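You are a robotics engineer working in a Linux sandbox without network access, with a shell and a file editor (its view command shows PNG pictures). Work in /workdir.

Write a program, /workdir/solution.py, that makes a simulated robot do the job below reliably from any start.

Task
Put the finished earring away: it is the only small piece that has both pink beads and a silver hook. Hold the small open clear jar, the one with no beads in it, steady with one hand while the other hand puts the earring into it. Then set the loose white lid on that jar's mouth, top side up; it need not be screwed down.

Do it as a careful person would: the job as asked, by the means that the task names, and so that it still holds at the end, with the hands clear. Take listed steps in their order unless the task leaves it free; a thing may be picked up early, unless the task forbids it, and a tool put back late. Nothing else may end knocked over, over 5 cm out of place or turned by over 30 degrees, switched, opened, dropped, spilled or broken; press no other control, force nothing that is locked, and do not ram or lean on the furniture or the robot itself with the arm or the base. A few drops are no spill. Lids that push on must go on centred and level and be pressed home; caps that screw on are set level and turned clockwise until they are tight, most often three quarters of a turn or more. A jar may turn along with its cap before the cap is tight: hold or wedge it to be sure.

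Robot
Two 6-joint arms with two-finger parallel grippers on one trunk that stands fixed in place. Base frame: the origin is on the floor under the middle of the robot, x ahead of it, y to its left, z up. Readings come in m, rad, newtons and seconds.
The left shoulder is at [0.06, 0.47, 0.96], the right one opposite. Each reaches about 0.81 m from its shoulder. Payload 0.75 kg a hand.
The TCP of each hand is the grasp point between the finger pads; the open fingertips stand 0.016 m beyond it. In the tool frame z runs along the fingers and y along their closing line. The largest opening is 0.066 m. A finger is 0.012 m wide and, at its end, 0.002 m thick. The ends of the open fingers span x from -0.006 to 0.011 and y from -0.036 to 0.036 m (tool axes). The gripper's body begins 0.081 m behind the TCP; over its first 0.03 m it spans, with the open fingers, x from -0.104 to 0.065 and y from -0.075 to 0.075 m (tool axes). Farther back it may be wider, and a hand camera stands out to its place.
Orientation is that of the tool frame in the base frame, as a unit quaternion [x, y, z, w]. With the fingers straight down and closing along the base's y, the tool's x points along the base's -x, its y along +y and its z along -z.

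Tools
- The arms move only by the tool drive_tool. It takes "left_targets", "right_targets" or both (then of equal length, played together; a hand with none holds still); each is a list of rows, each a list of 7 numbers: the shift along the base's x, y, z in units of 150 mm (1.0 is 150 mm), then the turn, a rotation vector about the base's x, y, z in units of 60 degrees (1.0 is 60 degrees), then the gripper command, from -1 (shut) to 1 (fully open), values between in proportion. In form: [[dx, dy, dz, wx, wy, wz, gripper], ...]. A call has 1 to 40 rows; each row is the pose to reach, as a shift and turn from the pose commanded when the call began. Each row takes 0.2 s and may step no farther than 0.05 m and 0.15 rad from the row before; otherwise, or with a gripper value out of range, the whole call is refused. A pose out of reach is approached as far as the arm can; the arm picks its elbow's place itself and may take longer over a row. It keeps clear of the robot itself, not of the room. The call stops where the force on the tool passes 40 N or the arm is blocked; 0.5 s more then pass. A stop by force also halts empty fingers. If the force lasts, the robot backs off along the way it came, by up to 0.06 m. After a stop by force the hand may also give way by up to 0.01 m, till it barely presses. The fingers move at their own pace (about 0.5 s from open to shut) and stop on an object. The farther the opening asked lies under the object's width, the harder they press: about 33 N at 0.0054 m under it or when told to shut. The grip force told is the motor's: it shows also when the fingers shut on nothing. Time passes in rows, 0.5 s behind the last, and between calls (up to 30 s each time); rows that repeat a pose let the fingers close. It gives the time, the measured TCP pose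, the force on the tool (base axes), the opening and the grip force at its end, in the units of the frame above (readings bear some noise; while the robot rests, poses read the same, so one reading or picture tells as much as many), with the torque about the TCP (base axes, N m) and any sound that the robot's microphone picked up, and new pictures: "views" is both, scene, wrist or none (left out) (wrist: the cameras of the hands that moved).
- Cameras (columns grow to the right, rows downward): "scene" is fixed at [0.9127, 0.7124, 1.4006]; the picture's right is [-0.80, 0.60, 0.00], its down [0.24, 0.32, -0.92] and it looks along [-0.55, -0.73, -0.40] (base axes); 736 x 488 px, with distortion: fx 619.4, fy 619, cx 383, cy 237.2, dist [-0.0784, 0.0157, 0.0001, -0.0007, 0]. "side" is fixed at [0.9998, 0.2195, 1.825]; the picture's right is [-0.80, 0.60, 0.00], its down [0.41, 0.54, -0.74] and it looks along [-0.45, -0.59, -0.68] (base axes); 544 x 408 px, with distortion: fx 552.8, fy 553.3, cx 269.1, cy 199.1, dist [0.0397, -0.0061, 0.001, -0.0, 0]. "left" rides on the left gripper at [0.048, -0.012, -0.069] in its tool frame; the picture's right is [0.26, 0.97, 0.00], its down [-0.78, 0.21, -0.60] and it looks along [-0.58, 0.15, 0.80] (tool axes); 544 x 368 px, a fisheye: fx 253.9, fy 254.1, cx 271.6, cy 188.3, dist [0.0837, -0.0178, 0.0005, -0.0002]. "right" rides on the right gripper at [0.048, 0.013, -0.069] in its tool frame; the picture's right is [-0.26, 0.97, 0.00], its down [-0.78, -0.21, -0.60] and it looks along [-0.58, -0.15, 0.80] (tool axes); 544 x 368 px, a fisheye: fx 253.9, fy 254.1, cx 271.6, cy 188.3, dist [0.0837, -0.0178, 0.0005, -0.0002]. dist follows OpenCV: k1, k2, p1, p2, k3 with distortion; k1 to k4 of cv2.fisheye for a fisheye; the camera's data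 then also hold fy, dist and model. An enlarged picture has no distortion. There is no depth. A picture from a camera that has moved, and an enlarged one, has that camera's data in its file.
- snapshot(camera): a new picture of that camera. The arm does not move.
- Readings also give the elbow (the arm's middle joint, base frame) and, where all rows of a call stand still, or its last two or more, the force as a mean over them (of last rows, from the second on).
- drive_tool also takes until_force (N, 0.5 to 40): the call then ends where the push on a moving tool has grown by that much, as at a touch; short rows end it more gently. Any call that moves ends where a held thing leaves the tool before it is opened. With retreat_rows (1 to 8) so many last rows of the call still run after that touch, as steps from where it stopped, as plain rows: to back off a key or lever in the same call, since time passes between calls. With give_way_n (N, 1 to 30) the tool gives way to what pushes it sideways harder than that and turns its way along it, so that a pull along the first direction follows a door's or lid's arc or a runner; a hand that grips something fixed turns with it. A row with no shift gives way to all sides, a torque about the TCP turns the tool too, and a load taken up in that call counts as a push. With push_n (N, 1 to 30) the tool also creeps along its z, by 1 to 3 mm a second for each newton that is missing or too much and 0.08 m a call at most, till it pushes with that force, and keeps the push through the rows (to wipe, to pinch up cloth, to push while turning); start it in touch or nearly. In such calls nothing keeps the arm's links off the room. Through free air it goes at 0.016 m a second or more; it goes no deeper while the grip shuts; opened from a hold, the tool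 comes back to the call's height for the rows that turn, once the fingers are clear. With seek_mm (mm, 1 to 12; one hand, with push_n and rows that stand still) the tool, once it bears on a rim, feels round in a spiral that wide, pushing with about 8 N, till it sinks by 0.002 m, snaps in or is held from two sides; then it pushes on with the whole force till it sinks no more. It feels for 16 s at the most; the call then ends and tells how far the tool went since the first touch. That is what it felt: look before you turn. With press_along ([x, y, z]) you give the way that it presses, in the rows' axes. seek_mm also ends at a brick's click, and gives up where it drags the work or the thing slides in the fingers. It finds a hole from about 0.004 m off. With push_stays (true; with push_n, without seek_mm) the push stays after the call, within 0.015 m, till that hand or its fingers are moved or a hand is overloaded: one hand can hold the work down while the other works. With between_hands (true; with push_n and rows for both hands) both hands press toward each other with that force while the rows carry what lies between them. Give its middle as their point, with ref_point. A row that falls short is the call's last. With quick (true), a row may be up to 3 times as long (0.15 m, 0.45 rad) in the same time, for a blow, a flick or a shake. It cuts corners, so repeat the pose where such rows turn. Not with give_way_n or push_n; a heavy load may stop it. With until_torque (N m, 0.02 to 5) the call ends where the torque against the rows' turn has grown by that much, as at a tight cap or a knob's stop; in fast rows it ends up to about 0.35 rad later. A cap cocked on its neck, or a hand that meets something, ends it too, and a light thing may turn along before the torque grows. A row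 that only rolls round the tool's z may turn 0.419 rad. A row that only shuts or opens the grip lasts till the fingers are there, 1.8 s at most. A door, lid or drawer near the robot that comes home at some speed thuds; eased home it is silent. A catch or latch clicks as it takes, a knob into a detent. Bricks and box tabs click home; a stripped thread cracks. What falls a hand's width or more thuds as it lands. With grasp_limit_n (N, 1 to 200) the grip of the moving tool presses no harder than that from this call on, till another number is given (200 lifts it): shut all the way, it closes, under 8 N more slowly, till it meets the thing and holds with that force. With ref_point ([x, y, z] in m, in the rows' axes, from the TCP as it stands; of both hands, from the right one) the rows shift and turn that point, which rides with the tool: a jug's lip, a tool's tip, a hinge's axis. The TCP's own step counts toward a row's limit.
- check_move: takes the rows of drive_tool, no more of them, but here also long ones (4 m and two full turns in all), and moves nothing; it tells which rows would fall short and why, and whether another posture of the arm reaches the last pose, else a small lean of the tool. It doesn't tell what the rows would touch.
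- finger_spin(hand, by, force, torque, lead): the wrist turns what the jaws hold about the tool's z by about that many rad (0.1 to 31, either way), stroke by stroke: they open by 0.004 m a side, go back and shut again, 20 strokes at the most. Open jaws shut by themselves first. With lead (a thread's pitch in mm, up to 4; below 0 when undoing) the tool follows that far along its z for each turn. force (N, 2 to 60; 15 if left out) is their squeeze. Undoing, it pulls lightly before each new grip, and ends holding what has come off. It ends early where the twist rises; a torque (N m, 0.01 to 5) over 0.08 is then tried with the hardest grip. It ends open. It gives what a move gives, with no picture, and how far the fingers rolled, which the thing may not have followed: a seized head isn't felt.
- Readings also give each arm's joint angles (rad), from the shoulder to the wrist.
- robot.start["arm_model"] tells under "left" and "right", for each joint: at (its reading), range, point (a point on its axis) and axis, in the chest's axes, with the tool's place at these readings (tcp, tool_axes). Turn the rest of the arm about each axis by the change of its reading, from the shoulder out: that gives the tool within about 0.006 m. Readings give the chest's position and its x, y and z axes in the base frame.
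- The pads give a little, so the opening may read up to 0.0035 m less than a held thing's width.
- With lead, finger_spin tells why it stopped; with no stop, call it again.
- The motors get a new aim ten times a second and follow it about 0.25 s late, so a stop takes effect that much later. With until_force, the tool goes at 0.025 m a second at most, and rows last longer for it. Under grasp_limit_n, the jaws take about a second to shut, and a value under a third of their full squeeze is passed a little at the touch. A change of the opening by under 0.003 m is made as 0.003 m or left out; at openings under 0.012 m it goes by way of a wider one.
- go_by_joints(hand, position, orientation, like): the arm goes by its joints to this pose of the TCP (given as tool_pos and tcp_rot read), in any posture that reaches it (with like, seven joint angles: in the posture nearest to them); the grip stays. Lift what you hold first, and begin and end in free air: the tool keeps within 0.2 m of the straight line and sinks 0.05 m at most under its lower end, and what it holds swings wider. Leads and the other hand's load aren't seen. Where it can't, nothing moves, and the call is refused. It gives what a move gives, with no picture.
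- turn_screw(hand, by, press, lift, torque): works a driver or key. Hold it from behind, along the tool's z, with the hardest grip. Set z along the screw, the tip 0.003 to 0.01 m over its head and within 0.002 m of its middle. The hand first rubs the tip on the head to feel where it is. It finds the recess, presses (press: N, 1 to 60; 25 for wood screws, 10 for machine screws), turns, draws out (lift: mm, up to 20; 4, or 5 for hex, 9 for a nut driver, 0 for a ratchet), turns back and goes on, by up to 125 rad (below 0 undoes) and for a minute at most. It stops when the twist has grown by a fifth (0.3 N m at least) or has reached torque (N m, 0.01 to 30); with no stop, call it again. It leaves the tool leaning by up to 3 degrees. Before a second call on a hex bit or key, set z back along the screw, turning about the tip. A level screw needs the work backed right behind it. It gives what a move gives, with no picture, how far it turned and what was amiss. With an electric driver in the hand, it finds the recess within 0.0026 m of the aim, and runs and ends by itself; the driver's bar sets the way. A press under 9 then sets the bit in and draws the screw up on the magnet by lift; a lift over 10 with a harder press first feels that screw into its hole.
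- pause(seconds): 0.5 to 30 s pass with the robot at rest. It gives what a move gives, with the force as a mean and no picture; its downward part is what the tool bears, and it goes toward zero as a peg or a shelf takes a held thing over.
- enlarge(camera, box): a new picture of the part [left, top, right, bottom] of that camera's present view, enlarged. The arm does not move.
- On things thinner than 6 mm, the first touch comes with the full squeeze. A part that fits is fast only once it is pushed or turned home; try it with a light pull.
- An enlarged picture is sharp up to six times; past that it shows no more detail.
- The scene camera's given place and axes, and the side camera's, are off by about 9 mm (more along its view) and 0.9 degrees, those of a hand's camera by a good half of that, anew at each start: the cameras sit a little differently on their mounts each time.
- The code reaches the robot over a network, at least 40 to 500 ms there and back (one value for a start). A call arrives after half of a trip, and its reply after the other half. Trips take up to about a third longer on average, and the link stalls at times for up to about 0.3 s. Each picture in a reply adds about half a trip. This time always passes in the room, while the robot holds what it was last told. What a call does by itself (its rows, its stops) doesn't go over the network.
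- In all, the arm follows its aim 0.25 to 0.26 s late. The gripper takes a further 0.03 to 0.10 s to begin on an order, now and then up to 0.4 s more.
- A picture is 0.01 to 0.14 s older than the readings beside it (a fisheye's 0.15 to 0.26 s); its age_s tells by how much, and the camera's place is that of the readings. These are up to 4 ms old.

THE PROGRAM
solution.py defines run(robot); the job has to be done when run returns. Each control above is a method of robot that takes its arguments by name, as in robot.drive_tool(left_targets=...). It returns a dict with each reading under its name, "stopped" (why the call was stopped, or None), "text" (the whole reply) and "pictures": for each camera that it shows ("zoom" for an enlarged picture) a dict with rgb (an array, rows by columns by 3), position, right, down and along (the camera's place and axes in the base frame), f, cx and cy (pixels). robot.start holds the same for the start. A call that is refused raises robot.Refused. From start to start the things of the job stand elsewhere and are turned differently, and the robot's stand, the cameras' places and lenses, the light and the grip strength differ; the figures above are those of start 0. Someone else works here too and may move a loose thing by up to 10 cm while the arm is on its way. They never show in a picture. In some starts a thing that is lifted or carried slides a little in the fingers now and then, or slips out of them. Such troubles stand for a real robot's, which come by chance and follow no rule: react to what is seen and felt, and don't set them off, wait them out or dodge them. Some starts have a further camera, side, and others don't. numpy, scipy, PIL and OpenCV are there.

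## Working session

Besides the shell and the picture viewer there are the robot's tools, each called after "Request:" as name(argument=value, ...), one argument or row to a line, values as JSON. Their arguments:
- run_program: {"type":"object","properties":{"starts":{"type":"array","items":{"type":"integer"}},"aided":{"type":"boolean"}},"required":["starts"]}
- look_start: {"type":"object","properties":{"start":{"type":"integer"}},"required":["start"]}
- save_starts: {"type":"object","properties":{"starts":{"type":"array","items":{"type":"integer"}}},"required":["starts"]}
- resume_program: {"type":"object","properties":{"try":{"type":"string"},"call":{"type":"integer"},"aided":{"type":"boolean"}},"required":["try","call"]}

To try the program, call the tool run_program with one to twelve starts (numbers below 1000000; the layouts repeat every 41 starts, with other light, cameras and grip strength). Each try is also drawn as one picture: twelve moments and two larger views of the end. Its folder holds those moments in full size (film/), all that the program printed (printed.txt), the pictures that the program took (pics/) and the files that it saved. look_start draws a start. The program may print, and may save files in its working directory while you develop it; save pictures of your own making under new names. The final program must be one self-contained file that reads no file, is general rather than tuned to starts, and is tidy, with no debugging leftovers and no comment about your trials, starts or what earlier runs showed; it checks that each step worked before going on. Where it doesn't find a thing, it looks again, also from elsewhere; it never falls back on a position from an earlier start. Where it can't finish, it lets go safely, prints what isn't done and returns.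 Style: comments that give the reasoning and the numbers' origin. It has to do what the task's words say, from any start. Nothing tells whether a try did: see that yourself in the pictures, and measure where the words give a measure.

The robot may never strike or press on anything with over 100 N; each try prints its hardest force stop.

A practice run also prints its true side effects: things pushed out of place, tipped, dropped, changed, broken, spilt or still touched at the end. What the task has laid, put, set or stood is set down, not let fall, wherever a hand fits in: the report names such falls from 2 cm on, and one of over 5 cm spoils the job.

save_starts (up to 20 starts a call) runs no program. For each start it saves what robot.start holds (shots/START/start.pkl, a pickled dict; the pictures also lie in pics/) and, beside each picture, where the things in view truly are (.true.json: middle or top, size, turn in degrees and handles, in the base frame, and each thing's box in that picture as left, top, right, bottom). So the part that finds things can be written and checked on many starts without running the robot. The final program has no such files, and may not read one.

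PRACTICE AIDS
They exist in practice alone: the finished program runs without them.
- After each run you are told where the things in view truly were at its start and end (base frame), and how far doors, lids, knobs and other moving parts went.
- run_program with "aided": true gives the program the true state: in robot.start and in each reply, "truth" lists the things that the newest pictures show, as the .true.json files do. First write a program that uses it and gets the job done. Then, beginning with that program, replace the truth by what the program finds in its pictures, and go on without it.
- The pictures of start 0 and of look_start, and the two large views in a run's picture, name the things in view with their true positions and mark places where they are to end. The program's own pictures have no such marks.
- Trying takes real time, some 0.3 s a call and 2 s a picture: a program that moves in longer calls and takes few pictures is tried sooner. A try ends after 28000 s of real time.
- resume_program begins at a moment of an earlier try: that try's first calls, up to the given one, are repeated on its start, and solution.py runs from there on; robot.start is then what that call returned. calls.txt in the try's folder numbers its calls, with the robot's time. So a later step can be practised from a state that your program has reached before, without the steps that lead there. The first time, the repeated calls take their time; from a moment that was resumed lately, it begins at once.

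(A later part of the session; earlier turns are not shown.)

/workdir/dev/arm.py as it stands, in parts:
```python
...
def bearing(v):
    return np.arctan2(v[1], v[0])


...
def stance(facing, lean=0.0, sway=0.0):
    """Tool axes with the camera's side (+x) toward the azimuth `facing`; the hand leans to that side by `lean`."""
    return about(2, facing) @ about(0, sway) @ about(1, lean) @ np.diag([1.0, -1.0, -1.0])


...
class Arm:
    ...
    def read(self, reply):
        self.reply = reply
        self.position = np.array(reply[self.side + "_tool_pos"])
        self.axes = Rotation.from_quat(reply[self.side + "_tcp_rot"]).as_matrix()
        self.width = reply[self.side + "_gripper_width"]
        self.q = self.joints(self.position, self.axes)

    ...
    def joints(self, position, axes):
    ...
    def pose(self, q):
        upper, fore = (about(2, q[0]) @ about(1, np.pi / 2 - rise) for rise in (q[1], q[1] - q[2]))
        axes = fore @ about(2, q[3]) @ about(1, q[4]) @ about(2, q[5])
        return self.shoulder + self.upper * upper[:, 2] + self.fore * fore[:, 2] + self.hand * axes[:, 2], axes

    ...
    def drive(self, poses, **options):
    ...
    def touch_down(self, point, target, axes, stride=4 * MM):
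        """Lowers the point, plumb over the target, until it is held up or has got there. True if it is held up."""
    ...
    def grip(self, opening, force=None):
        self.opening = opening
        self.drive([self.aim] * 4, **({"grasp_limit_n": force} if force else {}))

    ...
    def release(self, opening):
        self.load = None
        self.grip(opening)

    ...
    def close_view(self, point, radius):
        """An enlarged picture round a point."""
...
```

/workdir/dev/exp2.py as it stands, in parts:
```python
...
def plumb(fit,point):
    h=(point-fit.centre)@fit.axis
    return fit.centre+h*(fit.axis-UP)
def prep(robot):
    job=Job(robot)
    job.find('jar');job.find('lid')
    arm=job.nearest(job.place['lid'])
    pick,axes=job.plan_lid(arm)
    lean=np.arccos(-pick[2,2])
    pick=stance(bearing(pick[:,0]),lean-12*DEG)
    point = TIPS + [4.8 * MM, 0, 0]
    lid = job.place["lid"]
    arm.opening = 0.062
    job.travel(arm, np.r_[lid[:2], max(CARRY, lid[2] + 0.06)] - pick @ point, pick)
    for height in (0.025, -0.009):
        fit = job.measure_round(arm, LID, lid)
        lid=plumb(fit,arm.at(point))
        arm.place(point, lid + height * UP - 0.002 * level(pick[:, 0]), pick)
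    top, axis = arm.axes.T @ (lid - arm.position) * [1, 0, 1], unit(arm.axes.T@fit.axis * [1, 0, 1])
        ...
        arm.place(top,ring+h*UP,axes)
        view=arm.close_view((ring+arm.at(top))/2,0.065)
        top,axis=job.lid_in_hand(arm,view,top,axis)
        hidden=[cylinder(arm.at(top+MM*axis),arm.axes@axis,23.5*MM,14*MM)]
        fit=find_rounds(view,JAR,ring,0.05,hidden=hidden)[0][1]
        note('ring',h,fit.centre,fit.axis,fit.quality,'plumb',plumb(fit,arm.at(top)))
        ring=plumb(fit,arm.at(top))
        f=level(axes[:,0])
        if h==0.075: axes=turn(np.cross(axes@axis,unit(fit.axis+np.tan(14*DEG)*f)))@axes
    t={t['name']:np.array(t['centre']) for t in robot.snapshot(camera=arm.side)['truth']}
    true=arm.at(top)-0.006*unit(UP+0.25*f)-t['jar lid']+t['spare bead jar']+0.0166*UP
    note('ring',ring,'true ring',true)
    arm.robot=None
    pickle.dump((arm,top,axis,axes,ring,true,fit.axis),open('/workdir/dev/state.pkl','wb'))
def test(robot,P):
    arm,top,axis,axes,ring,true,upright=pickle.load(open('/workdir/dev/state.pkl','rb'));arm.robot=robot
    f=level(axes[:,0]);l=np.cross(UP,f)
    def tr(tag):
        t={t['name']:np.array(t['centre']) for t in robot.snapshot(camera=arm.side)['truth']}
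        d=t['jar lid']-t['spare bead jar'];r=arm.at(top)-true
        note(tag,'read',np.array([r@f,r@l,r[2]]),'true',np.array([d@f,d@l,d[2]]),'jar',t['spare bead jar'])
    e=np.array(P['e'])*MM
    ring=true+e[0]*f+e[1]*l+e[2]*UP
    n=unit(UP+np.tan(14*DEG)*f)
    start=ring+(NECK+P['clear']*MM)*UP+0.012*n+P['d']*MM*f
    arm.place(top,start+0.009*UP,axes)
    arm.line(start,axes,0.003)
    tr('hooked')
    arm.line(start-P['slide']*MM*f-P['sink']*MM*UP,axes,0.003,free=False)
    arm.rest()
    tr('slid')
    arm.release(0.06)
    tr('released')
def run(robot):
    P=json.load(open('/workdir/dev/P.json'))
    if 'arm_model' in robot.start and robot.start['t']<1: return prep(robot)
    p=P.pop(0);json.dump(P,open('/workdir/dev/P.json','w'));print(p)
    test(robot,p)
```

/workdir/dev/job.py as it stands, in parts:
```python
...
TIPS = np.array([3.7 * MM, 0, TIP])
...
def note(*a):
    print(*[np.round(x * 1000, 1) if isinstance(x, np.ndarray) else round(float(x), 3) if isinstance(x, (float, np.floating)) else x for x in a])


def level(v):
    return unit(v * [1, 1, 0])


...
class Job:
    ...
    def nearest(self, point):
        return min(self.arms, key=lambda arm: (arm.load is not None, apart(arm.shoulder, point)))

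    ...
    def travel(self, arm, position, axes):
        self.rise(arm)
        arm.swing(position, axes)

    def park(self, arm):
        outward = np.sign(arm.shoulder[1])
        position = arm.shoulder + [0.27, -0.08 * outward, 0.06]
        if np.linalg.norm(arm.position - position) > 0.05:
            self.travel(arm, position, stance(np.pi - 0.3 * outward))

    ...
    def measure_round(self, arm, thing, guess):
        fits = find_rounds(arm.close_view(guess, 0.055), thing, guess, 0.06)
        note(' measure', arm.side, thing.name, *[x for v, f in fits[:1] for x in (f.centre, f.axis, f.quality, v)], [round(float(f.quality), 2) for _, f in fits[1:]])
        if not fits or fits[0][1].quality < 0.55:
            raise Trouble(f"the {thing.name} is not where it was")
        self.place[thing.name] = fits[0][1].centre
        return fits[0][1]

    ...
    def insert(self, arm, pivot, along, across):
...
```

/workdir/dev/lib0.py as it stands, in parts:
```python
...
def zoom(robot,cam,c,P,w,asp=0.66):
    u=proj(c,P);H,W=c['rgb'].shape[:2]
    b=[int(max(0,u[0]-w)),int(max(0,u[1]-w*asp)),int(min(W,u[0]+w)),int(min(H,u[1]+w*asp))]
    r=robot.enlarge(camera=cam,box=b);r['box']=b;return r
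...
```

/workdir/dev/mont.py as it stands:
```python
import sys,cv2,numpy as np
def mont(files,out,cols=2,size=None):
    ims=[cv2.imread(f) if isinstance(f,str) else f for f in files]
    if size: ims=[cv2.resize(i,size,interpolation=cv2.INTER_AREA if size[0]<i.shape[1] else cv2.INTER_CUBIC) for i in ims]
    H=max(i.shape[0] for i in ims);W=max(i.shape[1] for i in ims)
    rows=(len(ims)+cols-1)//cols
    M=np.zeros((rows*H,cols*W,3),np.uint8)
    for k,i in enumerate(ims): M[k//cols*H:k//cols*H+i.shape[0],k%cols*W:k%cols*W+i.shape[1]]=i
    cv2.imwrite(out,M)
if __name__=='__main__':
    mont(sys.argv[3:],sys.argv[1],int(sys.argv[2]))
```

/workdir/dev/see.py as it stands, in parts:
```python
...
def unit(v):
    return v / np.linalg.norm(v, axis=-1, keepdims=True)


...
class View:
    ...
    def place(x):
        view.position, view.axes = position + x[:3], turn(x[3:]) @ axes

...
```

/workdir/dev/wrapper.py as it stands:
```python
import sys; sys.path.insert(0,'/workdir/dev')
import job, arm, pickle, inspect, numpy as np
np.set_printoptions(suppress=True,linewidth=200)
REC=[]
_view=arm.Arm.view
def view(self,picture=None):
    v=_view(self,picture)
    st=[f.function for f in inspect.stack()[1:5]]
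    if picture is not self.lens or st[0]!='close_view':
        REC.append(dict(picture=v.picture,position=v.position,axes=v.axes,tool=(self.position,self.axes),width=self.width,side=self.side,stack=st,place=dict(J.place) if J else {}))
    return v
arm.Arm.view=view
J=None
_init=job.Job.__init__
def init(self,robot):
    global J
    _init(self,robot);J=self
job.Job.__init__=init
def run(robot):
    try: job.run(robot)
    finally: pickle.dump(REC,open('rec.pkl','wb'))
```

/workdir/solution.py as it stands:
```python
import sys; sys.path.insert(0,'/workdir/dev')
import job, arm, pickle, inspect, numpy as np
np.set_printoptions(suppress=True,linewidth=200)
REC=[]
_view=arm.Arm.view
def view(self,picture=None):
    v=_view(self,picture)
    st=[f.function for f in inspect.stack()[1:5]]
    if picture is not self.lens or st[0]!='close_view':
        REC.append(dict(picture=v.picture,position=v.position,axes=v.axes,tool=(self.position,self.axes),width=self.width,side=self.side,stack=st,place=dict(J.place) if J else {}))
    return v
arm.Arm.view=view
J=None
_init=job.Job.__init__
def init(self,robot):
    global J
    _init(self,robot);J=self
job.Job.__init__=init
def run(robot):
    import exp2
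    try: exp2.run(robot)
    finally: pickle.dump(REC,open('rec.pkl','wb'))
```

Request:
resume_program(
  try="020_start3",
  call=29,
  aided=true,
)

```text
start 3: the program ran to its end; ended at 84 s after 9 calls; force stops 0; side effects: none; picture: runs/021_start3/film.png
truly, at the start (base frame, m): spare bead jar middle [0.442, -0.079, 0.789], turned 125.0 degrees; bead earring middle [0.407, -0.15, 0.761], turned 1.0 degrees; jar lid middle [0.38, 0.12, 0.766], turned -90.0 degrees; bead drop middle [0.41, -0.166, 0.763], turned to -60.6 degrees (shut -125.0, open 125.0); ear hook middle [0.542, 0.155, 0.761], turned -35.0 degrees; ear hook middle [0.555, 0.076, 0.761], turned -29.0 degrees; sorting dish middle [0.55, -0.25, 0.772], turned -90.0 degrees; bead link middle [0.572, 0.063, 0.763], turned 66.0 degrees; ear hook middle [0.57, 0.045, 0.761], turned -92.0 degrees; round-nose pliers handle middle [0.482, -0.105, 0.766], turned to -0.0 degrees (shut 0.0, open 15.0); ear hook middle [0.571, 0.02, 0.761], turned 9.0 degrees; ear hook middle [0.57, 0.019, 0.761], turned -166.0 degrees; round-nose pliers middle [0.507, -0.101, 0.766], turned -90.0 degrees; ear hook middle [0.587, 0.141, 0.761], turned -1.0 degrees; steel bangle middle [0.6, -0.335, 0.762], turned -90.0 degrees; bead link middle [0.631, 0.096, 0.763], turned 101.0 degrees
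truly, at the end (base frame, m): spare bead jar middle [0.445, -0.088, 0.789], turned 124.0 degrees; bead earring middle [0.407, -0.15, 0.761], turned 1.0 degrees; jar lid middle [0.445, -0.088, 0.818], turned -137.0 degrees; round-nose pliers handle middle [0.482, -0.105, 0.766], turned to -0.0 degrees (shut 0.0, open 15.0); round-nose pliers middle [0.507, -0.101, 0.766], turned -90.0 degrees; bead drop middle [0.41, -0.166, 0.763], turned to -60.6 degrees (shut -125.0, open 125.0); ear hook middle [0.571, 0.02, 0.761], turned 9.0 degrees; ear hook middle [0.57, 0.019, 0.761], turned -166.0 degrees; ear hook middle [0.57, 0.045, 0.761], turned -92.0 degrees; ear hook middle [0.555, 0.076, 0.761], turned -29.0 degrees; bead link middle [0.572, 0.063, 0.763], turned 66.0 degrees; sorting dish middle [0.55, -0.25, 0.772], turned -90.0 degrees; flat-nose pliers handle middle [0.684, -0.025, 0.764], turned to -0.0 degrees (shut 0.0, open 24.0); flat-nose pliers middle [0.689, -0.064, 0.765], turned -90.0 degrees; bead link middle [0.636, 0.086, 0.763], turned 51.0 degrees; ear hook middle [0.542, 0.155, 0.761], turned -35.0 degrees
truly, parts that move: bead drop turns from -125 (shut) to 125 (open) degrees: -60.6 at the start, -60.6 to -60.6 on the way, -60.6 at the end; round-nose pliers handle turns from 0 (shut) to 15 (open) degrees: -0 at the start, -0 to -0 on the way, -0 at the end; kitchen scale tare button slides from 0 (shut) to 2 (open) mm: -0 at the start, -0 to -0 on the way, -0 at the end; flat-nose pliers handle turns from 0 (shut) to 24 (open) degrees: -0 at the start, -0 to -0 on the way, -0 at the end; hook eye turns from 0 (shut) to 70 (open) degrees: -0 at the start, -0 to -0 on the way, -0 at the end
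{'d': 6, 'clear': 1, 'slide': 11, 'sink': 1, 'e': [0, 0, 0]}
hooked read [ 6.9 -1.1 21.9] true [ 7.1 -1.2 32. ] jar [441. -81. 789.]
slid read [-2.9  1.1 20.7] true [ 2.9 -1.3 29. ] jar [444. -86. 791.]
released read [-3.4  1.4 20.9] true [ 0.  0. 29.] jar [445. -88. 789.]
```

Request:
resume_program(
  try="020_start3",
  call=29,
  aided=true,
)

```text
start 3: the program ran to its end; ended at 86 s after 10 calls; force stops 0; side effects: none; picture: runs/022_start3/film.png
truly, at the start (base frame, m): spare bead jar middle [0.442, -0.079, 0.789], turned 125.0 degrees; bead earring middle [0.407, -0.15, 0.761], turned 1.0 degrees; jar lid middle [0.38, 0.12, 0.766], turned -90.0 degrees; bead drop middle [0.41, -0.166, 0.763], turned to -60.6 degrees (shut -125.0, open 125.0); ear hook middle [0.542, 0.155, 0.761], turned -35.0 degrees; ear hook middle [0.555, 0.076, 0.761], turned -29.0 degrees; sorting dish middle [0.55, -0.25, 0.772], turned -90.0 degrees; bead link middle [0.572, 0.063, 0.763], turned 66.0 degrees; ear hook middle [0.57, 0.045, 0.761], turned -92.0 degrees; round-nose pliers handle middle [0.482, -0.105, 0.766], turned to -0.0 degrees (shut 0.0, open 15.0); ear hook middle [0.571, 0.02, 0.761], turned 9.0 degrees; ear hook middle [0.57, 0.019, 0.761], turned -166.0 degrees; round-nose pliers middle [0.507, -0.101, 0.766], turned -90.0 degrees; ear hook middle [0.587, 0.141, 0.761], turned -1.0 degrees; steel bangle middle [0.6, -0.335, 0.762], turned -90.0 degrees; bead link middle [0.631, 0.096, 0.763], turned 101.0 degrees
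truly, at the end (base frame, m): spare bead jar middle [0.446, -0.089, 0.789], turned 122.0 degrees; bead earring middle [0.407, -0.15, 0.761], turned 1.0 degrees; jar lid middle [0.376, -0.034, 0.766], turned -135.0 degrees; round-nose pliers handle middle [0.482, -0.105, 0.766], turned to -0.0 degrees (shut 0.0, open 15.0); round-nose pliers middle [0.507, -0.101, 0.766], turned -90.0 degrees; bead drop middle [0.41, -0.166, 0.763], turned to -60.6 degrees (shut -125.0, open 125.0); ear hook middle [0.571, 0.02, 0.761], turned 9.0 degrees; ear hook middle [0.57, 0.019, 0.761], turned -166.0 degrees; ear hook middle [0.57, 0.045, 0.761], turned -92.0 degrees; ear hook middle [0.571, 0.05, 0.761], turned -5.0 degrees; ear hook middle [0.555, 0.076, 0.761], turned -29.0 degrees; bead link middle [0.572, 0.063, 0.763], turned 66.0 degrees; sorting dish middle [0.55, -0.25, 0.772], turned -90.0 degrees; flat-nose pliers handle middle [0.684, -0.025, 0.764], turned to -0.0 degrees (shut 0.0, open 24.0); ear hook middle [0.542, 0.155, 0.761], turned -35.0 degrees; flat-nose pliers middle [0.689, -0.064, 0.765], turned -90.0 degrees
truly, parts that move: bead drop turns from -125 (shut) to 125 (open) degrees: -60.6 at the start, -60.6 to -60.6 on the way, -60.6 at the end; round-nose pliers handle turns from 0 (shut) to 15 (open) degrees: -0 at the start, -0 to -0 on the way, -0 at the end; flat-nose pliers handle turns from 0 (shut) to 24 (open) degrees: -0 at the start, -0 to -0 on the way, -0 at the end; hook eye turns from 0 (shut) to 70 (open) degrees: -0 at the start, -0 to -0 on the way, -0 at the end
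{'d': 6, 'clear': 1, 'slide': 11, 'sink': 1, 'e': [3, 2, 0]}
hooked read [ 9.3  2.5 25.5] true [11.3  1.8 35. ] jar [442. -82. 789.]
slid read [-1.6  0.4 22.1] true [ 7.8 -1.9 31. ] jar [446. -89. 790.]
released read [-0.   0.4 20. ] true [ 88.   13.5 -23. ] jar [446. -89. 789.]
```

Request:
resume_program(
  try="020_start3",
  call=29,
  aided=true,
)

```text
start 3: the program ran to its end; ended at 86 s after 10 calls; force stops 0; side effects: none; picture: runs/023_start3/film.png
truly, at the start (base frame, m): spare bead jar middle [0.442, -0.079, 0.789], turned 125.0 degrees; bead earring middle [0.407, -0.15, 0.761], turned 1.0 degrees; jar lid middle [0.38, 0.12, 0.766], turned -90.0 degrees; bead drop middle [0.41, -0.166, 0.763], turned to -60.6 degrees (shut -125.0, open 125.0); ear hook middle [0.542, 0.155, 0.761], turned -35.0 degrees; ear hook middle [0.555, 0.076, 0.761], turned -29.0 degrees; sorting dish middle [0.55, -0.25, 0.772], turned -90.0 degrees; bead link middle [0.572, 0.063, 0.763], turned 66.0 degrees; ear hook middle [0.57, 0.045, 0.761], turned -92.0 degrees; round-nose pliers handle middle [0.482, -0.105, 0.766], turned to -0.0 degrees (shut 0.0, open 15.0); ear hook middle [0.571, 0.02, 0.761], turned 9.0 degrees; ear hook middle [0.57, 0.019, 0.761], turned -166.0 degrees; round-nose pliers middle [0.507, -0.101, 0.766], turned -90.0 degrees; ear hook middle [0.587, 0.141, 0.761], turned -1.0 degrees; steel bangle middle [0.6, -0.335, 0.762], turned -90.0 degrees; bead link middle [0.631, 0.096, 0.763], turned 101.0 degrees
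truly, at the end (base frame, m): spare bead jar middle [0.447, -0.085, 0.789], turned 122.0 degrees; bead earring middle [0.407, -0.15, 0.761], turned 1.0 degrees; jar lid middle [0.447, -0.085, 0.818], turned -137.0 degrees; round-nose pliers handle middle [0.482, -0.105, 0.766], turned to -0.0 degrees (shut 0.0, open 15.0); round-nose pliers middle [0.507, -0.101, 0.766], turned -90.0 degrees; bead drop middle [0.41, -0.166, 0.763], turned to -60.6 degrees (shut -125.0, open 125.0); ear hook middle [0.571, 0.02, 0.761], turned 9.0 degrees; ear hook middle [0.57, 0.019, 0.761], turned -166.0 degrees; hook eye middle [0.562, 0.039, 0.762], turned to -0.0 degrees (shut 0.0, open 70.0); ear hook middle [0.57, 0.045, 0.761], turned -92.0 degrees; ear hook middle [0.555, 0.076, 0.761], turned -29.0 degrees; bead link middle [0.572, 0.063, 0.763], turned 66.0 degrees; sorting dish middle [0.55, -0.25, 0.772], turned -90.0 degrees; flat-nose pliers handle middle [0.684, -0.025, 0.764], turned to -0.0 degrees (shut 0.0, open 24.0); flat-nose pliers middle [0.689, -0.064, 0.765], turned -90.0 degrees; bead link middle [0.636, 0.086, 0.763], turned 51.0 degrees
truly, parts that move: bead drop turns from -125 (shut) to 125 (open) degrees: -60.6 at the start, -60.6 to -60.6 on the way, -60.6 at the end; round-nose pliers handle turns from 0 (shut) to 15 (open) degrees: -0 at the start, -0 to -0 on the way, -0 at the end; flat-nose pliers handle turns from 0 (shut) to 24 (open) degrees: -0 at the start, -0 to -0 on the way, -0 at the end; hook eye turns from 0 (shut) to 70 (open) degrees: -0 at the start, -0 to -0 on the way, -0 at the end
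{'d': 6, 'clear': 1, 'slide': 11, 'sink': 1, 'e': [-3, -2, 1.5]}
hooked read [ 2.9 -1.1 23.4] true [ 2.1  0.8 33. ] jar [442. -79. 789.]
slid read [-5.4 -0.8 21. ] true [ 0.7 -0.7 31. ] jar [446. -84. 789.]
released read [-5.  -0.6 20.7] true [ 0.  0. 29.] jar [447. -85. 789.]
```

```bash
cd /workdir && python - <<'E'
s=open('dev/exp2.py').read()
s=s.replace("    pick=stance(bearing(pick[:,0]),lean-12*DEG)\n","")
s=s.replace("unit(fit.axis+np.tan(14*DEG)*f)","fit.axis").replace("unit(UP+0.25*f)","UP")
s=s.replace("    arm.robot=None\n    pickle.dump((arm,","    for a in job.arms: a.robot=None\n    pickle.dump((job,arm,")
i=s.index("def test");j=s.index("def run")
s=s[:i]+'''def test(robot,P):
    job,arm,top,axis,axes,ring,true,upright=pickle.load(open('/workdir/dev/state.pkl','rb'))
    for a in job.arms: a.robot=robot
    f=level(axes[:,0]);l=np.cross(UP,f)
    def tr(tag):
        t={t['name']:np.array(t['centre']) for t in robot.snapshot(camera='scene')['truth']}
        t.update({t['name']:np.array(t['centre']) for t in robot.snapshot(camera=arm.side)['truth']} if 'jar lid' not in t or 'spare bead jar' not in t else {})
        d=t['jar lid']-t['spare bead jar']
        note(tag,'true',d,'jar',t['spare bead jar'])
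        return d
    e=np.array(P['e'])*MM
    ring=true+e[0]*f+e[1]*l
    arm.place(top,ring+0.032*UP,axes)
    arm.touch_down(top,ring+0.016*UP,axes,3*MM)
    tr('down')
    arm.release(0.064)
    d=tr('released')
    lid=ring+0.02*UP
    a=job.nearest(ring)
    if a is not arm: job.park(arm)
    arm=a
    point=TIPS+[2*MM,0,0]
    radial=bearing(arm.shoulder-ring)
    for side in P['sides']:
        if d[2]<0.0295 and np.hypot(*d[:2])<0.0012: break
        axes=stance(radial+side*DEG,P['lean']*DEG)
        arm.opening=0.066
        job.travel(arm,lid+0.055*UP-axes@point,axes)
        fit=job.measure_round(arm,LID,lid);lid=fit.centre
        arm.place(point,lid+0.02*UP,axes)
        fit=job.measure_round(arm,LID,lid);lid=fit.centre
        arm.place(point,lid-0.026*UP,axes,2*MM)
        arm.close_view(lid-0.01*UP,0.05)
        arm.grip(0,P['force'])
        note('closing dir',axes[:,1],'width',arm.width)
        arm.close_view(lid-0.01*UP,0.05)
        tr('closed')
        arm.grip(0.066)
        d=tr('opened')
'''+s[j:]
open('dev/exp2.py','w').write(s)
import json
base=dict(sides=[45,-45,45],lean=20,force=4)
json.dump([dict(base,e=e) for e in ([3,0],[-3,2],[0,-4],[2,2])],open('dev/P.json','w'))
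E
```

```text
(no output)
```

Request:
run_program(
  starts=[3],
  aided=true,
)

```text
start 3: the program ran to its end; ended at 71 s after 29 calls; force stops 0; side effects: jar spare/cap is still touched; picture: runs/024_start3/film.png
truly, at the start (base frame, m): spare bead jar middle [0.442, -0.079, 0.789], turned 125.0 degrees; bead earring middle [0.407, -0.15, 0.761], turned 1.0 degrees; jar lid middle [0.38, 0.12, 0.766], turned -90.0 degrees; bead drop middle [0.41, -0.166, 0.763], turned to -60.6 degrees (shut -125.0, open 125.0); ear hook middle [0.542, 0.155, 0.761], turned -35.0 degrees; ear hook middle [0.555, 0.076, 0.761], turned -29.0 degrees; sorting dish middle [0.55, -0.25, 0.772], turned -90.0 degrees; bead link middle [0.572, 0.063, 0.763], turned 66.0 degrees; ear hook middle [0.57, 0.045, 0.761], turned -92.0 degrees; round-nose pliers handle middle [0.482, -0.105, 0.766], turned to -0.0 degrees (shut 0.0, open 15.0); ear hook middle [0.571, 0.02, 0.761], turned 9.0 degrees; ear hook middle [0.57, 0.019, 0.761], turned -166.0 degrees; round-nose pliers middle [0.507, -0.101, 0.766], turned -90.0 degrees; ear hook middle [0.587, 0.141, 0.761], turned -1.0 degrees; steel bangle middle [0.6, -0.335, 0.762], turned -90.0 degrees; bead link middle [0.631, 0.096, 0.763], turned 101.0 degrees
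truly, at the end (base frame, m): spare bead jar middle [0.442, -0.079, 0.789], turned 125.0 degrees; bead earring middle [0.407, -0.15, 0.761], turned 1.0 degrees; jar lid middle [0.44, -0.08, 0.861], turned -136.0 degrees; round-nose pliers handle middle [0.482, -0.105, 0.766], turned to -0.0 degrees (shut 0.0, open 15.0); round-nose pliers middle [0.507, -0.101, 0.766], turned -90.0 degrees; bead drop middle [0.41, -0.166, 0.763], turned to -60.6 degrees (shut -125.0, open 125.0); ear hook middle [0.571, 0.02, 0.761], turned 9.0 degrees; ear hook middle [0.57, 0.019, 0.761], turned -166.0 degrees; ear hook middle [0.57, 0.045, 0.761], turned -92.0 degrees; ear hook middle [0.571, 0.05, 0.761], turned -5.0 degrees; ear hook middle [0.555, 0.076, 0.761], turned -29.0 degrees; bead link middle [0.572, 0.063, 0.763], turned 66.0 degrees; sorting dish middle [0.55, -0.25, 0.772], turned -90.0 degrees; flat-nose pliers handle middle [0.684, -0.025, 0.764], turned to -0.0 degrees (shut 0.0, open 24.0); flat-nose pliers middle [0.689, -0.064, 0.765], turned -90.0 degrees; ear hook middle [0.542, 0.155, 0.761], turned -35.0 degrees
truly, parts that move: bead drop turns from -125 (shut) to 125 (open) degrees: -60.6 at the start, -60.6 to -60.6 on the way, -60.6 at the end; round-nose pliers handle turns from 0 (shut) to 15 (open) degrees: -0 at the start, -0 to -0 on the way, -0 at the end; kitchen scale tare button slides from 0 (shut) to 2 (open) mm: -0 at the start, -0 to -0 on the way, -0 at the end; flat-nose pliers handle turns from 0 (shut) to 24 (open) degrees: -0 at the start, -0 to -0 on the way, -0 at the end
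 observe jar
 observe lid 0.863 [356.6 122.4 772. ]
 observe earring 0.705 [ 409.4 -165.1  763. ] 0.042 [ 619.8 -160.1  763. ] 0.109 [ 562.9 -100.2  763. ] 0.445 [538.5  79.3 763. ]
 observe jar 0.215 [468.5 -94.2 805.6]
 observe lid
 observe earring 0.855 [ 427.4 -176.1  763. ]
 observe jar 0.481 [446.5 -72.4 805.6]
 observe lid 0.674 [410.8 131.4 772. ] 0.514 [ 567.2 -337.7  772. ] 0.366 [ 529.2 -252.6  772. ]
 observe earring 0.465 [594.5  51.9 763. ] 0.366 [657.2  91.9 763. ] 0.998 [816.1 225.3 763. ]
 measure right jar [446.6 -72.1 806.8] [  -1.1   -3.5 1000. ] 0.944 0.529 [0.34, 0.25]
 observe jar 0.308 [456.9 -73.2 805.6] 0.094 [ 537.9 -172.   805.6]
 observe lid 0.79 [369.3 123.5 772. ]
 observe earring 0.421 [ 431.3 -174.9  763. ] 0.645 [681.8 -50.9 763. ] 0.25 [550.9  89.1 763. ] 0.126 [603.6 117.8 763. ]
 measure left lid [367.5 124.7 777.3] [ -8.8  69.3 997.6] 0.8 0.595 [0.32, 0.29]
lid plan (30, 180, 130)
 measure left lid [373.2 134.3 770.1] [ 31.8  20.3 999.3] 1.0 0.396 [0.4, 0.35]
 measure left lid [382.6 138.4 771.1] [ 57.4  38.3 997.6] 0.844 0.525 []
 lid width 0.044 [ 4.3 -0.   6.7] [-543.7    0.  -839.3]
 in hand [2.9 0.  6.3] [-548.6    0.4 -836.1] [0.66, 0.5, 0.58, 0.69, 0.64]
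ring 0.075 [439.  -70.7 807.8] [ 94.3  57.9 993.9] 0.96 plumb [446.1 -66.4 807.4]
 in hand [ 3.  -0.   6.4] [-556.9    1.2 -830.6] [0.73, 0.45, 0.35, 0.7, 0.72]
ring 0.06 [441.8 -69.6 809.2] [113.2  49.2 992.4] 0.908 plumb [448.8 -66.6 808.7]
ring [448.8 -66.6 808.7] true ring [447.3 -66.1 808.9]
```

Request:
resume_program(
  try="024_start3",
  call=29,
  aided=true,
)

```text
start 3: the program ran to its end; ended at 181 s after 57 calls; force stops 0; side effects: none; picture: runs/025_start3/film.png
truly, at the start (base frame, m): spare bead jar middle [0.442, -0.079, 0.789], turned 125.0 degrees; bead earring middle [0.407, -0.15, 0.761], turned 1.0 degrees; jar lid middle [0.38, 0.12, 0.766], turned -90.0 degrees; bead drop middle [0.41, -0.166, 0.763], turned to -60.6 degrees (shut -125.0, open 125.0); ear hook middle [0.542, 0.155, 0.761], turned -35.0 degrees; ear hook middle [0.555, 0.076, 0.761], turned -29.0 degrees; sorting dish middle [0.55, -0.25, 0.772], turned -90.0 degrees; bead link middle [0.572, 0.063, 0.763], turned 66.0 degrees; ear hook middle [0.57, 0.045, 0.761], turned -92.0 degrees; round-nose pliers handle middle [0.482, -0.105, 0.766], turned to -0.0 degrees (shut 0.0, open 15.0); ear hook middle [0.571, 0.02, 0.761], turned 9.0 degrees; ear hook middle [0.57, 0.019, 0.761], turned -166.0 degrees; round-nose pliers middle [0.507, -0.101, 0.766], turned -90.0 degrees; ear hook middle [0.587, 0.141, 0.761], turned -1.0 degrees; steel bangle middle [0.6, -0.335, 0.762], turned -90.0 degrees; bead link middle [0.631, 0.096, 0.763], turned 101.0 degrees
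truly, at the end (base frame, m): spare bead jar middle [0.436, -0.078, 0.789], turned 125.0 degrees; bead earring middle [0.407, -0.15, 0.761], turned 1.0 degrees; jar lid middle [0.434, -0.077, 0.821], turned -135.0 degrees; round-nose pliers handle middle [0.482, -0.105, 0.766], turned to -0.0 degrees (shut 0.0, open 15.0); round-nose pliers middle [0.507, -0.101, 0.766], turned -90.0 degrees; bead drop middle [0.41, -0.166, 0.763], turned to -60.6 degrees (shut -125.0, open 125.0); ear hook middle [0.571, 0.02, 0.761], turned 9.0 degrees; ear hook middle [0.57, 0.019, 0.761], turned -166.0 degrees; ear hook middle [0.57, 0.045, 0.761], turned -92.0 degrees; ear hook middle [0.571, 0.05, 0.761], turned -5.0 degrees; spacer bead middle [0.513, 0.089, 0.762], turned -146.0 degrees; ear hook middle [0.555, 0.076, 0.761], turned -29.0 degrees; bead link middle [0.572, 0.063, 0.763], turned 66.0 degrees; spacer bead middle [0.513, 0.103, 0.762], turned 95.0 degrees; sorting dish middle [0.55, -0.25, 0.772], turned -90.0 degrees; spacer bead middle [0.504, 0.113, 0.762], turned 156.0 degrees
truly, parts that move: bead drop turns from -125 (shut) to 125 (open) degrees: -60.6 at the start, -60.6 to -60.6 on the way, -60.6 at the end; round-nose pliers handle turns from 0 (shut) to 15 (open) degrees: -0 at the start, -0 to -0 on the way, -0 at the end; kitchen scale tare button slides from 0 (shut) to 2 (open) mm: -0 at the start, -0 to -0 on the way, -0 at the end; flat-nose pliers handle turns from 0 (shut) to 24 (open) degrees: -0 at the start, -0 to -0 on the way, -0 at the end; hook eye turns from 0 (shut) to 70 (open) degrees: -0 at the start, -0 to -0 on the way, -0 at the end; hook eye turns from 0 (shut) to 70 (open) degrees: -0 at the start, -0 to -0 on the way, -0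 at the end; hook eye turns from 0 (shut) to 70 (open) degrees: -0 at the start, -0 to -0 on the way, -0 at the end; hook eye turns from 0 (shut) to 70 (open) degrees: -0 at the start, -0 to -0 on the way, -0 at the end
{'sides': [45, -45, 45], 'lean': 20, 'force': 4, 'e': [3, 0]}
down true [-3.  2. 35.] jar [443. -79. 789.]
released true [-2.  1. 32.] jar [442. -79. 789.]
 measure right lid [435.9 -78.9 828. ] [-98.1 -71.3 992.6] 0.756 0.486 [0.3, 0.2]
 measure right lid [436.  -80.7 827.9] [-112.   -66.1  991.5] 0.611 0.333 [0.33, 0.29]
closing dir [-999.7  -26.2    0. ] width 0.042
closed true [-1.  2. 33.] jar [438. -80. 789.]
opened true [-1.  2. 32.] jar [438. -80. 789.]
 measure right lid [433.5 -70.3 831.8] [-235.2   22.9  971.7] 0.753 0.37 [0.28, 0.22]
 measure right lid [434.5 -71.7 830.2] [-115.7   56.4  991.7] 0.75 0.278 [0.51, 0.31]
closing dir [-26.2 999.7   0. ] width 0.043
closed true [-2.  1. 32.] jar [438. -77. 789.]
opened true [-1.  1. 32.] jar [438. -77. 789.]
 measure right lid [431.7 -78.4 828.1] [-65.9 -91.  993.7] 0.811 0.526 [0.25, 0.21]
 measure right lid [433.6 -79.3 827.2] [-89.7 -81.5 992.6] 0.622 0.325 [0.34, 0.27]
closing dir [-999.7  -26.2    0. ] width 0.043
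closed true [-2.  1. 32.] jar [436. -78. 789.]
opened true [-2.  1. 32.] jar [436. -78. 789.]
```

Request:
resume_program(
  try="024_start3",
  call=29,
  aided=true,
)

```text
start 3: the program crashed; ended at 132 s after 30 calls; force stops 0; side effects: none; picture: runs/026_start3/film.png
truly, at the start (base frame, m): spare bead jar middle [0.442, -0.079, 0.789], turned 125.0 degrees; bead earring middle [0.407, -0.15, 0.761], turned 1.0 degrees; jar lid middle [0.38, 0.12, 0.766], turned -90.0 degrees; bead drop middle [0.41, -0.166, 0.763], turned to -60.6 degrees (shut -125.0, open 125.0); ear hook middle [0.542, 0.155, 0.761], turned -35.0 degrees; ear hook middle [0.555, 0.076, 0.761], turned -29.0 degrees; sorting dish middle [0.55, -0.25, 0.772], turned -90.0 degrees; bead link middle [0.572, 0.063, 0.763], turned 66.0 degrees; ear hook middle [0.57, 0.045, 0.761], turned -92.0 degrees; round-nose pliers handle middle [0.482, -0.105, 0.766], turned to -0.0 degrees (shut 0.0, open 15.0); ear hook middle [0.571, 0.02, 0.761], turned 9.0 degrees; ear hook middle [0.57, 0.019, 0.761], turned -166.0 degrees; round-nose pliers middle [0.507, -0.101, 0.766], turned -90.0 degrees; ear hook middle [0.587, 0.141, 0.761], turned -1.0 degrees; steel bangle middle [0.6, -0.335, 0.762], turned -90.0 degrees; bead link middle [0.631, 0.096, 0.763], turned 101.0 degrees
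truly, at the end (base frame, m): spare bead jar middle [0.441, -0.08, 0.789], turned 125.0 degrees; bead earring middle [0.407, -0.15, 0.761], turned 1.0 degrees; jar lid middle [0.443, -0.085, 0.82], turned -140.0 degrees; round-nose pliers handle middle [0.482, -0.105, 0.766], turned to -0.0 degrees (shut 0.0, open 15.0); round-nose pliers middle [0.507, -0.101, 0.766], turned -90.0 degrees; bead drop middle [0.41, -0.166, 0.763], turned to -60.6 degrees (shut -125.0, open 125.0); ear hook middle [0.571, 0.02, 0.761], turned 9.0 degrees; ear hook middle [0.57, 0.019, 0.761], turned -166.0 degrees; ear hook middle [0.57, 0.045, 0.761], turned -92.0 degrees; ear hook middle [0.571, 0.05, 0.761], turned -5.0 degrees; sorting dish middle [0.55, -0.25, 0.772], turned -90.0 degrees; bead link middle [0.572, 0.063, 0.763], turned 66.0 degrees; ear hook middle [0.555, 0.076, 0.761], turned -29.0 degrees; flat-nose pliers handle middle [0.684, -0.025, 0.764], turned to -0.0 degrees (shut 0.0, open 24.0); flat-nose pliers middle [0.689, -0.064, 0.765], turned -90.0 degrees; heart charm middle [0.703, -0.122, 0.77], turned 25.0 degrees
truly, parts that move: bead drop turns from -125 (shut) to 125 (open) degrees: -60.6 at the start, -60.6 to -60.6 on the way, -60.6 at the end; round-nose pliers handle turns from 0 (shut) to 15 (open) degrees: -0 at the start, -0 to -0 on the way, -0 at the end; flat-nose pliers handle turns from 0 (shut) to 24 (open) degrees: -0 at the start, -0 to -0 on the way, -0 at the end; hook eye turns from 0 (shut) to 70 (open) degrees: -0 at the start, -0 to -0 on the way, -0 at the end; hook eye turns from 0 (shut) to 70 (open) degrees: -0 at the start, -0 to -0 on the way, -0 at the end; hook eye turns from 0 (shut) to 70 (open) degrees: -0 at the start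, -0 to -0 on the way, -0 at the end
{'sides': [45, -45, 45], 'lean': 20, 'force': 4, 'e': [-3, 2]}
down true [ 1. -5. 36.] jar [442. -79. 789.]
released true [ 2. -6. 31.] jar [442. -80. 789.]
 measure right lid [440.  -87.2 826.7] [  99.2 -343.4  933.9] 0.989 0.535 [0.34, 0.27]
 measure right lid [442.  -87.3 825.9] [ 112.9 -363.1  924.9] 0.9 0.391 [0.52, 0.35]
closing dir [-999.9  -15.6    0. ] width 0.042
closed true [ 2. -5. 31.] jar [441. -80. 789.]
opened true [ 2. -5. 31.] jar [441. -80. 789.]
 measure right lid [448.3 -79.3 822.6] [  15.1 -279.8  959.9] 0.451 0.152 [0.29, 0.22]
Traceback (most recent call last):
  File "solution.py", line 21, in run
    try: exp2.run(robot)
         ~~~~~~~~^^^^^^^
  File "/workdir/dev/exp2.py", line 84, in run
    test(robot,p)
    ~~~~^^^^^^^^^
  File "/workdir/dev/exp2.py", line 69, in test
    fit=job.measure_round(arm,LID,lid);lid=fit.centre
  File "/workdir/dev/job.py", line 132, in measure_round
    raise Trouble(f"the {thing.name} is not where it was")
arm.Trouble: the lid is not where it was
```

```bash
cd /workdir && python - <<'E'
import glob,cv2,sys,os
sys.path.insert(0,'dev')
from mont import mont
fs=[f for f in sorted(glob.glob('runs/025*/pics/*zoom.png'))][-12:]
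ims=[]
for f in fs:
    i=cv2.imread(f);i=cv2.resize(i,(480,480),interpolation=cv2.INTER_AREA);cv2.putText(i,os.path.basename(f)[:-4],(4,14),0,0.5,(0,0,255),1);ims.append(i)
mont(ims[:8],'v/a.png',4)
E
```

```text
(no output)
```

View /workdir/v/a.png

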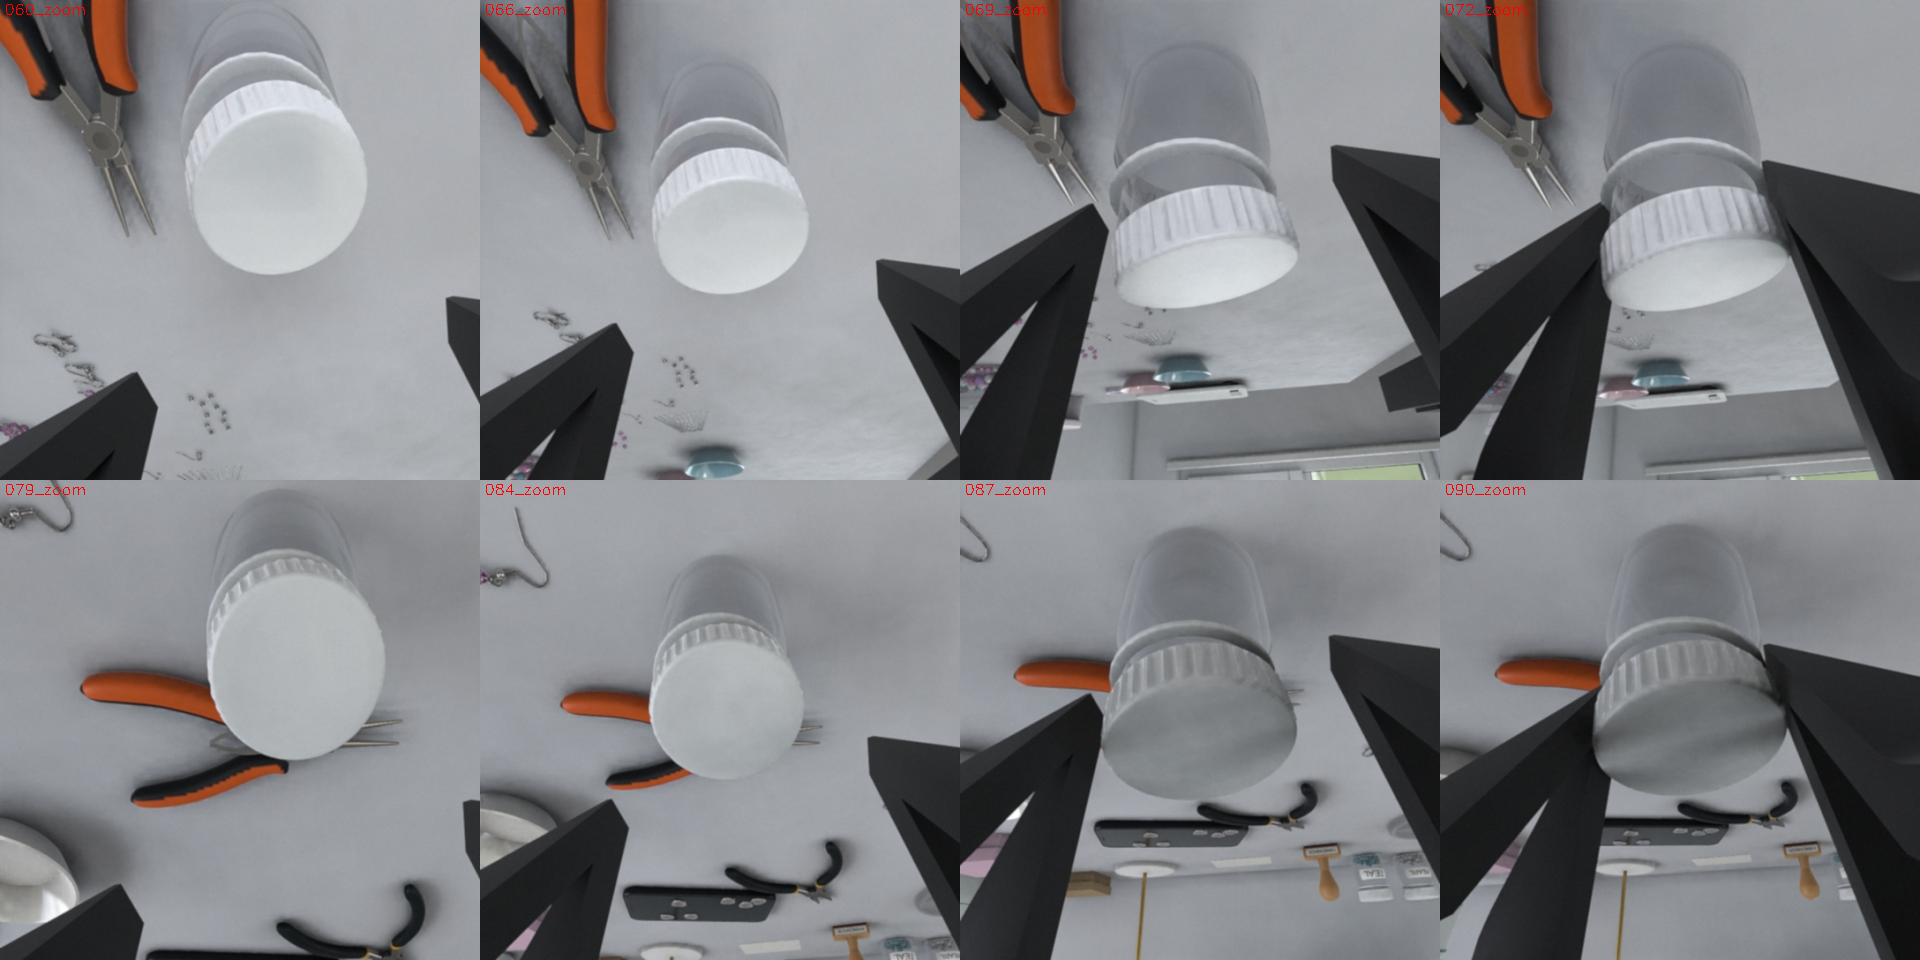

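```bash
cd /workdir && cat > dev/exp3.py <<'E'
from job import *
import pickle,json
def run(robot):
    job,arm,top,axis,axes,ring,true,upright=pickle.load(open('/workdir/dev/state.pkl','rb'))
    for a in job.arms: a.robot=robot
    print('lag',(arm.lag*1000).round(1),'q',arm.q.round(2))
    log=[]
    for j,amp,st in ((1,40,4),(2,24,3),(0,12,2)):
        q0=arm.q.copy();a0=arm.joints(*arm.aim)
        out=[]
        for d in list(range(0,-amp,-st))+list(range(-amp,amp,st*2))+list(range(amp,-st,-st*2)):
            a=a0.copy();a[j]+=d*0.001
            arm.drive([arm.pose(a)])
            out.append((d,(arm.q-q0)[:3]*1000,(a-arm.q)[j]*1000))
        print('joint',j)
        print(' '.join(f'{d}:{x[j]:.1f}({l:.0f})' for d,x,l in out))
        print('others',np.abs([np.delete(x,j) for d,x,l in out]).max(0).round(1))
E
sed 's/try: job.run(robot)/import exp3\n    try: exp3.run(robot)/' dev/wrapper.py > solution.py
```

```text
(no output)
```

Request:
resume_program(
  try="024_start3",
  call=29,
)

```text
start 3: the program ran to its end; ended at 146 s after 63 calls; force stops 0; side effects: jar spare/cap is still touched; picture: runs/027_start3/film.png
truly, at the start (base frame, m): spare bead jar middle [0.442, -0.079, 0.789], turned 125.0 degrees; bead earring middle [0.407, -0.15, 0.761], turned 1.0 degrees; jar lid middle [0.38, 0.12, 0.766], turned -90.0 degrees; bead drop middle [0.41, -0.166, 0.763], turned to -60.6 degrees (shut -125.0, open 125.0); ear hook middle [0.542, 0.155, 0.761], turned -35.0 degrees; ear hook middle [0.555, 0.076, 0.761], turned -29.0 degrees; sorting dish middle [0.55, -0.25, 0.772], turned -90.0 degrees; bead link middle [0.572, 0.063, 0.763], turned 66.0 degrees; ear hook middle [0.57, 0.045, 0.761], turned -92.0 degrees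; round-nose pliers handle middle [0.482, -0.105, 0.766], turned to -0.0 degrees (shut 0.0, open 15.0); ear hook middle [0.571, 0.02, 0.761], turned 9.0 degrees; ear hook middle [0.57, 0.019, 0.761], turned -166.0 degrees; round-nose pliers middle [0.507, -0.101, 0.766], turned -90.0 degrees; ear hook middle [0.587, 0.141, 0.761], turned -1.0 degrees; steel bangle middle [0.6, -0.335, 0.762], turned -90.0 degrees; bead link middle [0.631, 0.096, 0.763], turned 101.0 degrees
truly, at the end (base frame, m): spare bead jar middle [0.442, -0.079, 0.789], turned 125.0 degrees; bead earring middle [0.407, -0.15, 0.761], turned 1.0 degrees; jar lid middle [0.441, -0.08, 0.866], turned -136.0 degrees; round-nose pliers handle middle [0.482, -0.105, 0.766], turned to -0.0 degrees (shut 0.0, open 15.0); round-nose pliers middle [0.507, -0.101, 0.766], turned -90.0 degrees; bead drop middle [0.41, -0.166, 0.763], turned to -60.6 degrees (shut -125.0, open 125.0); ear hook middle [0.571, 0.02, 0.761], turned 9.0 degrees; ear hook middle [0.57, 0.019, 0.761], turned -166.0 degrees; ear hook middle [0.57, 0.045, 0.761], turned -92.0 degrees; ear hook middle [0.571, 0.05, 0.761], turned -5.0 degrees; ear hook middle [0.555, 0.076, 0.761], turned -29.0 degrees; bead link middle [0.572, 0.063, 0.763], turned 66.0 degrees; sorting dish middle [0.55, -0.25, 0.772], turned -90.0 degrees; flat-nose pliers handle middle [0.684, -0.025, 0.764], turned to -0.0 degrees (shut 0.0, open 24.0); flat-nose pliers middle [0.689, -0.064, 0.765], turned -90.0 degrees; ear hook middle [0.542, 0.155, 0.761], turned -35.0 degrees
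truly, parts that move: bead drop turns from -125 (shut) to 125 (open) degrees: -60.6 at the start, -60.6 to -60.6 on the way, -60.6 at the end; round-nose pliers handle turns from 0 (shut) to 15 (open) degrees: -0 at the start, -0 to -0 on the way, -0 at the end; flat-nose pliers handle turns from 0 (shut) to 24 (open) degrees: -0 at the start, -0 to -0 on the way, -0 at the end
lag [[ -9.3  -7.3 -19.1  23.9  -0.9 -27.2]
 [ -4.4  35.8  -9.3  29.3   6.1 -21.3]] q [-0.93  0.55  0.8  -0.09  0.75 -0.05]
joint 1
0:-0.2(11) -4:1.1(6) -8:0.8(2) -12:0.3(-1) -16:0.3(-5) -20:-1.1(-8) -24:-0.6(-12) -28:-3.7(-13) -32:-11.9(-9) -36:-11.9(-13) -40:-17.6(-11) -32:-18.4(-2) -24:-18.8(6) -16:-18.8(14) -8:-17.1(20) 0:-17.8(29) 8:-16.8(36) 16:-7.1(34) 24:-3.3(38) 32:1.0(42) 40:8.2(43) 32:9.5(34) 24:9.3(26) 16:10.7(17) 8:9.4(10) 0:10.0(1)
others [3.  9.4]
joint 2
0:0.1(-8) -3:1.5(-13) -6:-3.7(-10) -9:-2.3(-15) -12:-7.7(-13) -15:-11.1(-12) -18:-11.9(-14) -21:-20.5(-9) -24:-15.9(-16) -18:-16.8(-9) -12:-14.5(-6) -6:-6.8(-7) 0:1.3(-9) 6:4.6(-7) 12:17.5(-14) 18:17.6(-8) 24:28.3(-12) 18:29.0(-19) 12:22.3(-18) 6:11.0(-13) 0:4.4(-13)
others [1.  4.6]
joint 0
0:0.7(-8) -2:-0.1(-9) -4:-1.5(-10) -6:-3.6(-10) -8:-6.7(-9) -10:-9.4(-8) -12:-10.6(-9) -8:-10.0(-5) -4:-5.2(-6) 0:-3.1(-4) 4:1.7(-5) 8:5.3(-4) 12:11.2(-6) 8:10.3(-10) 4:7.6(-11) 0:0.3(-8)
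others [2. 3.]
```

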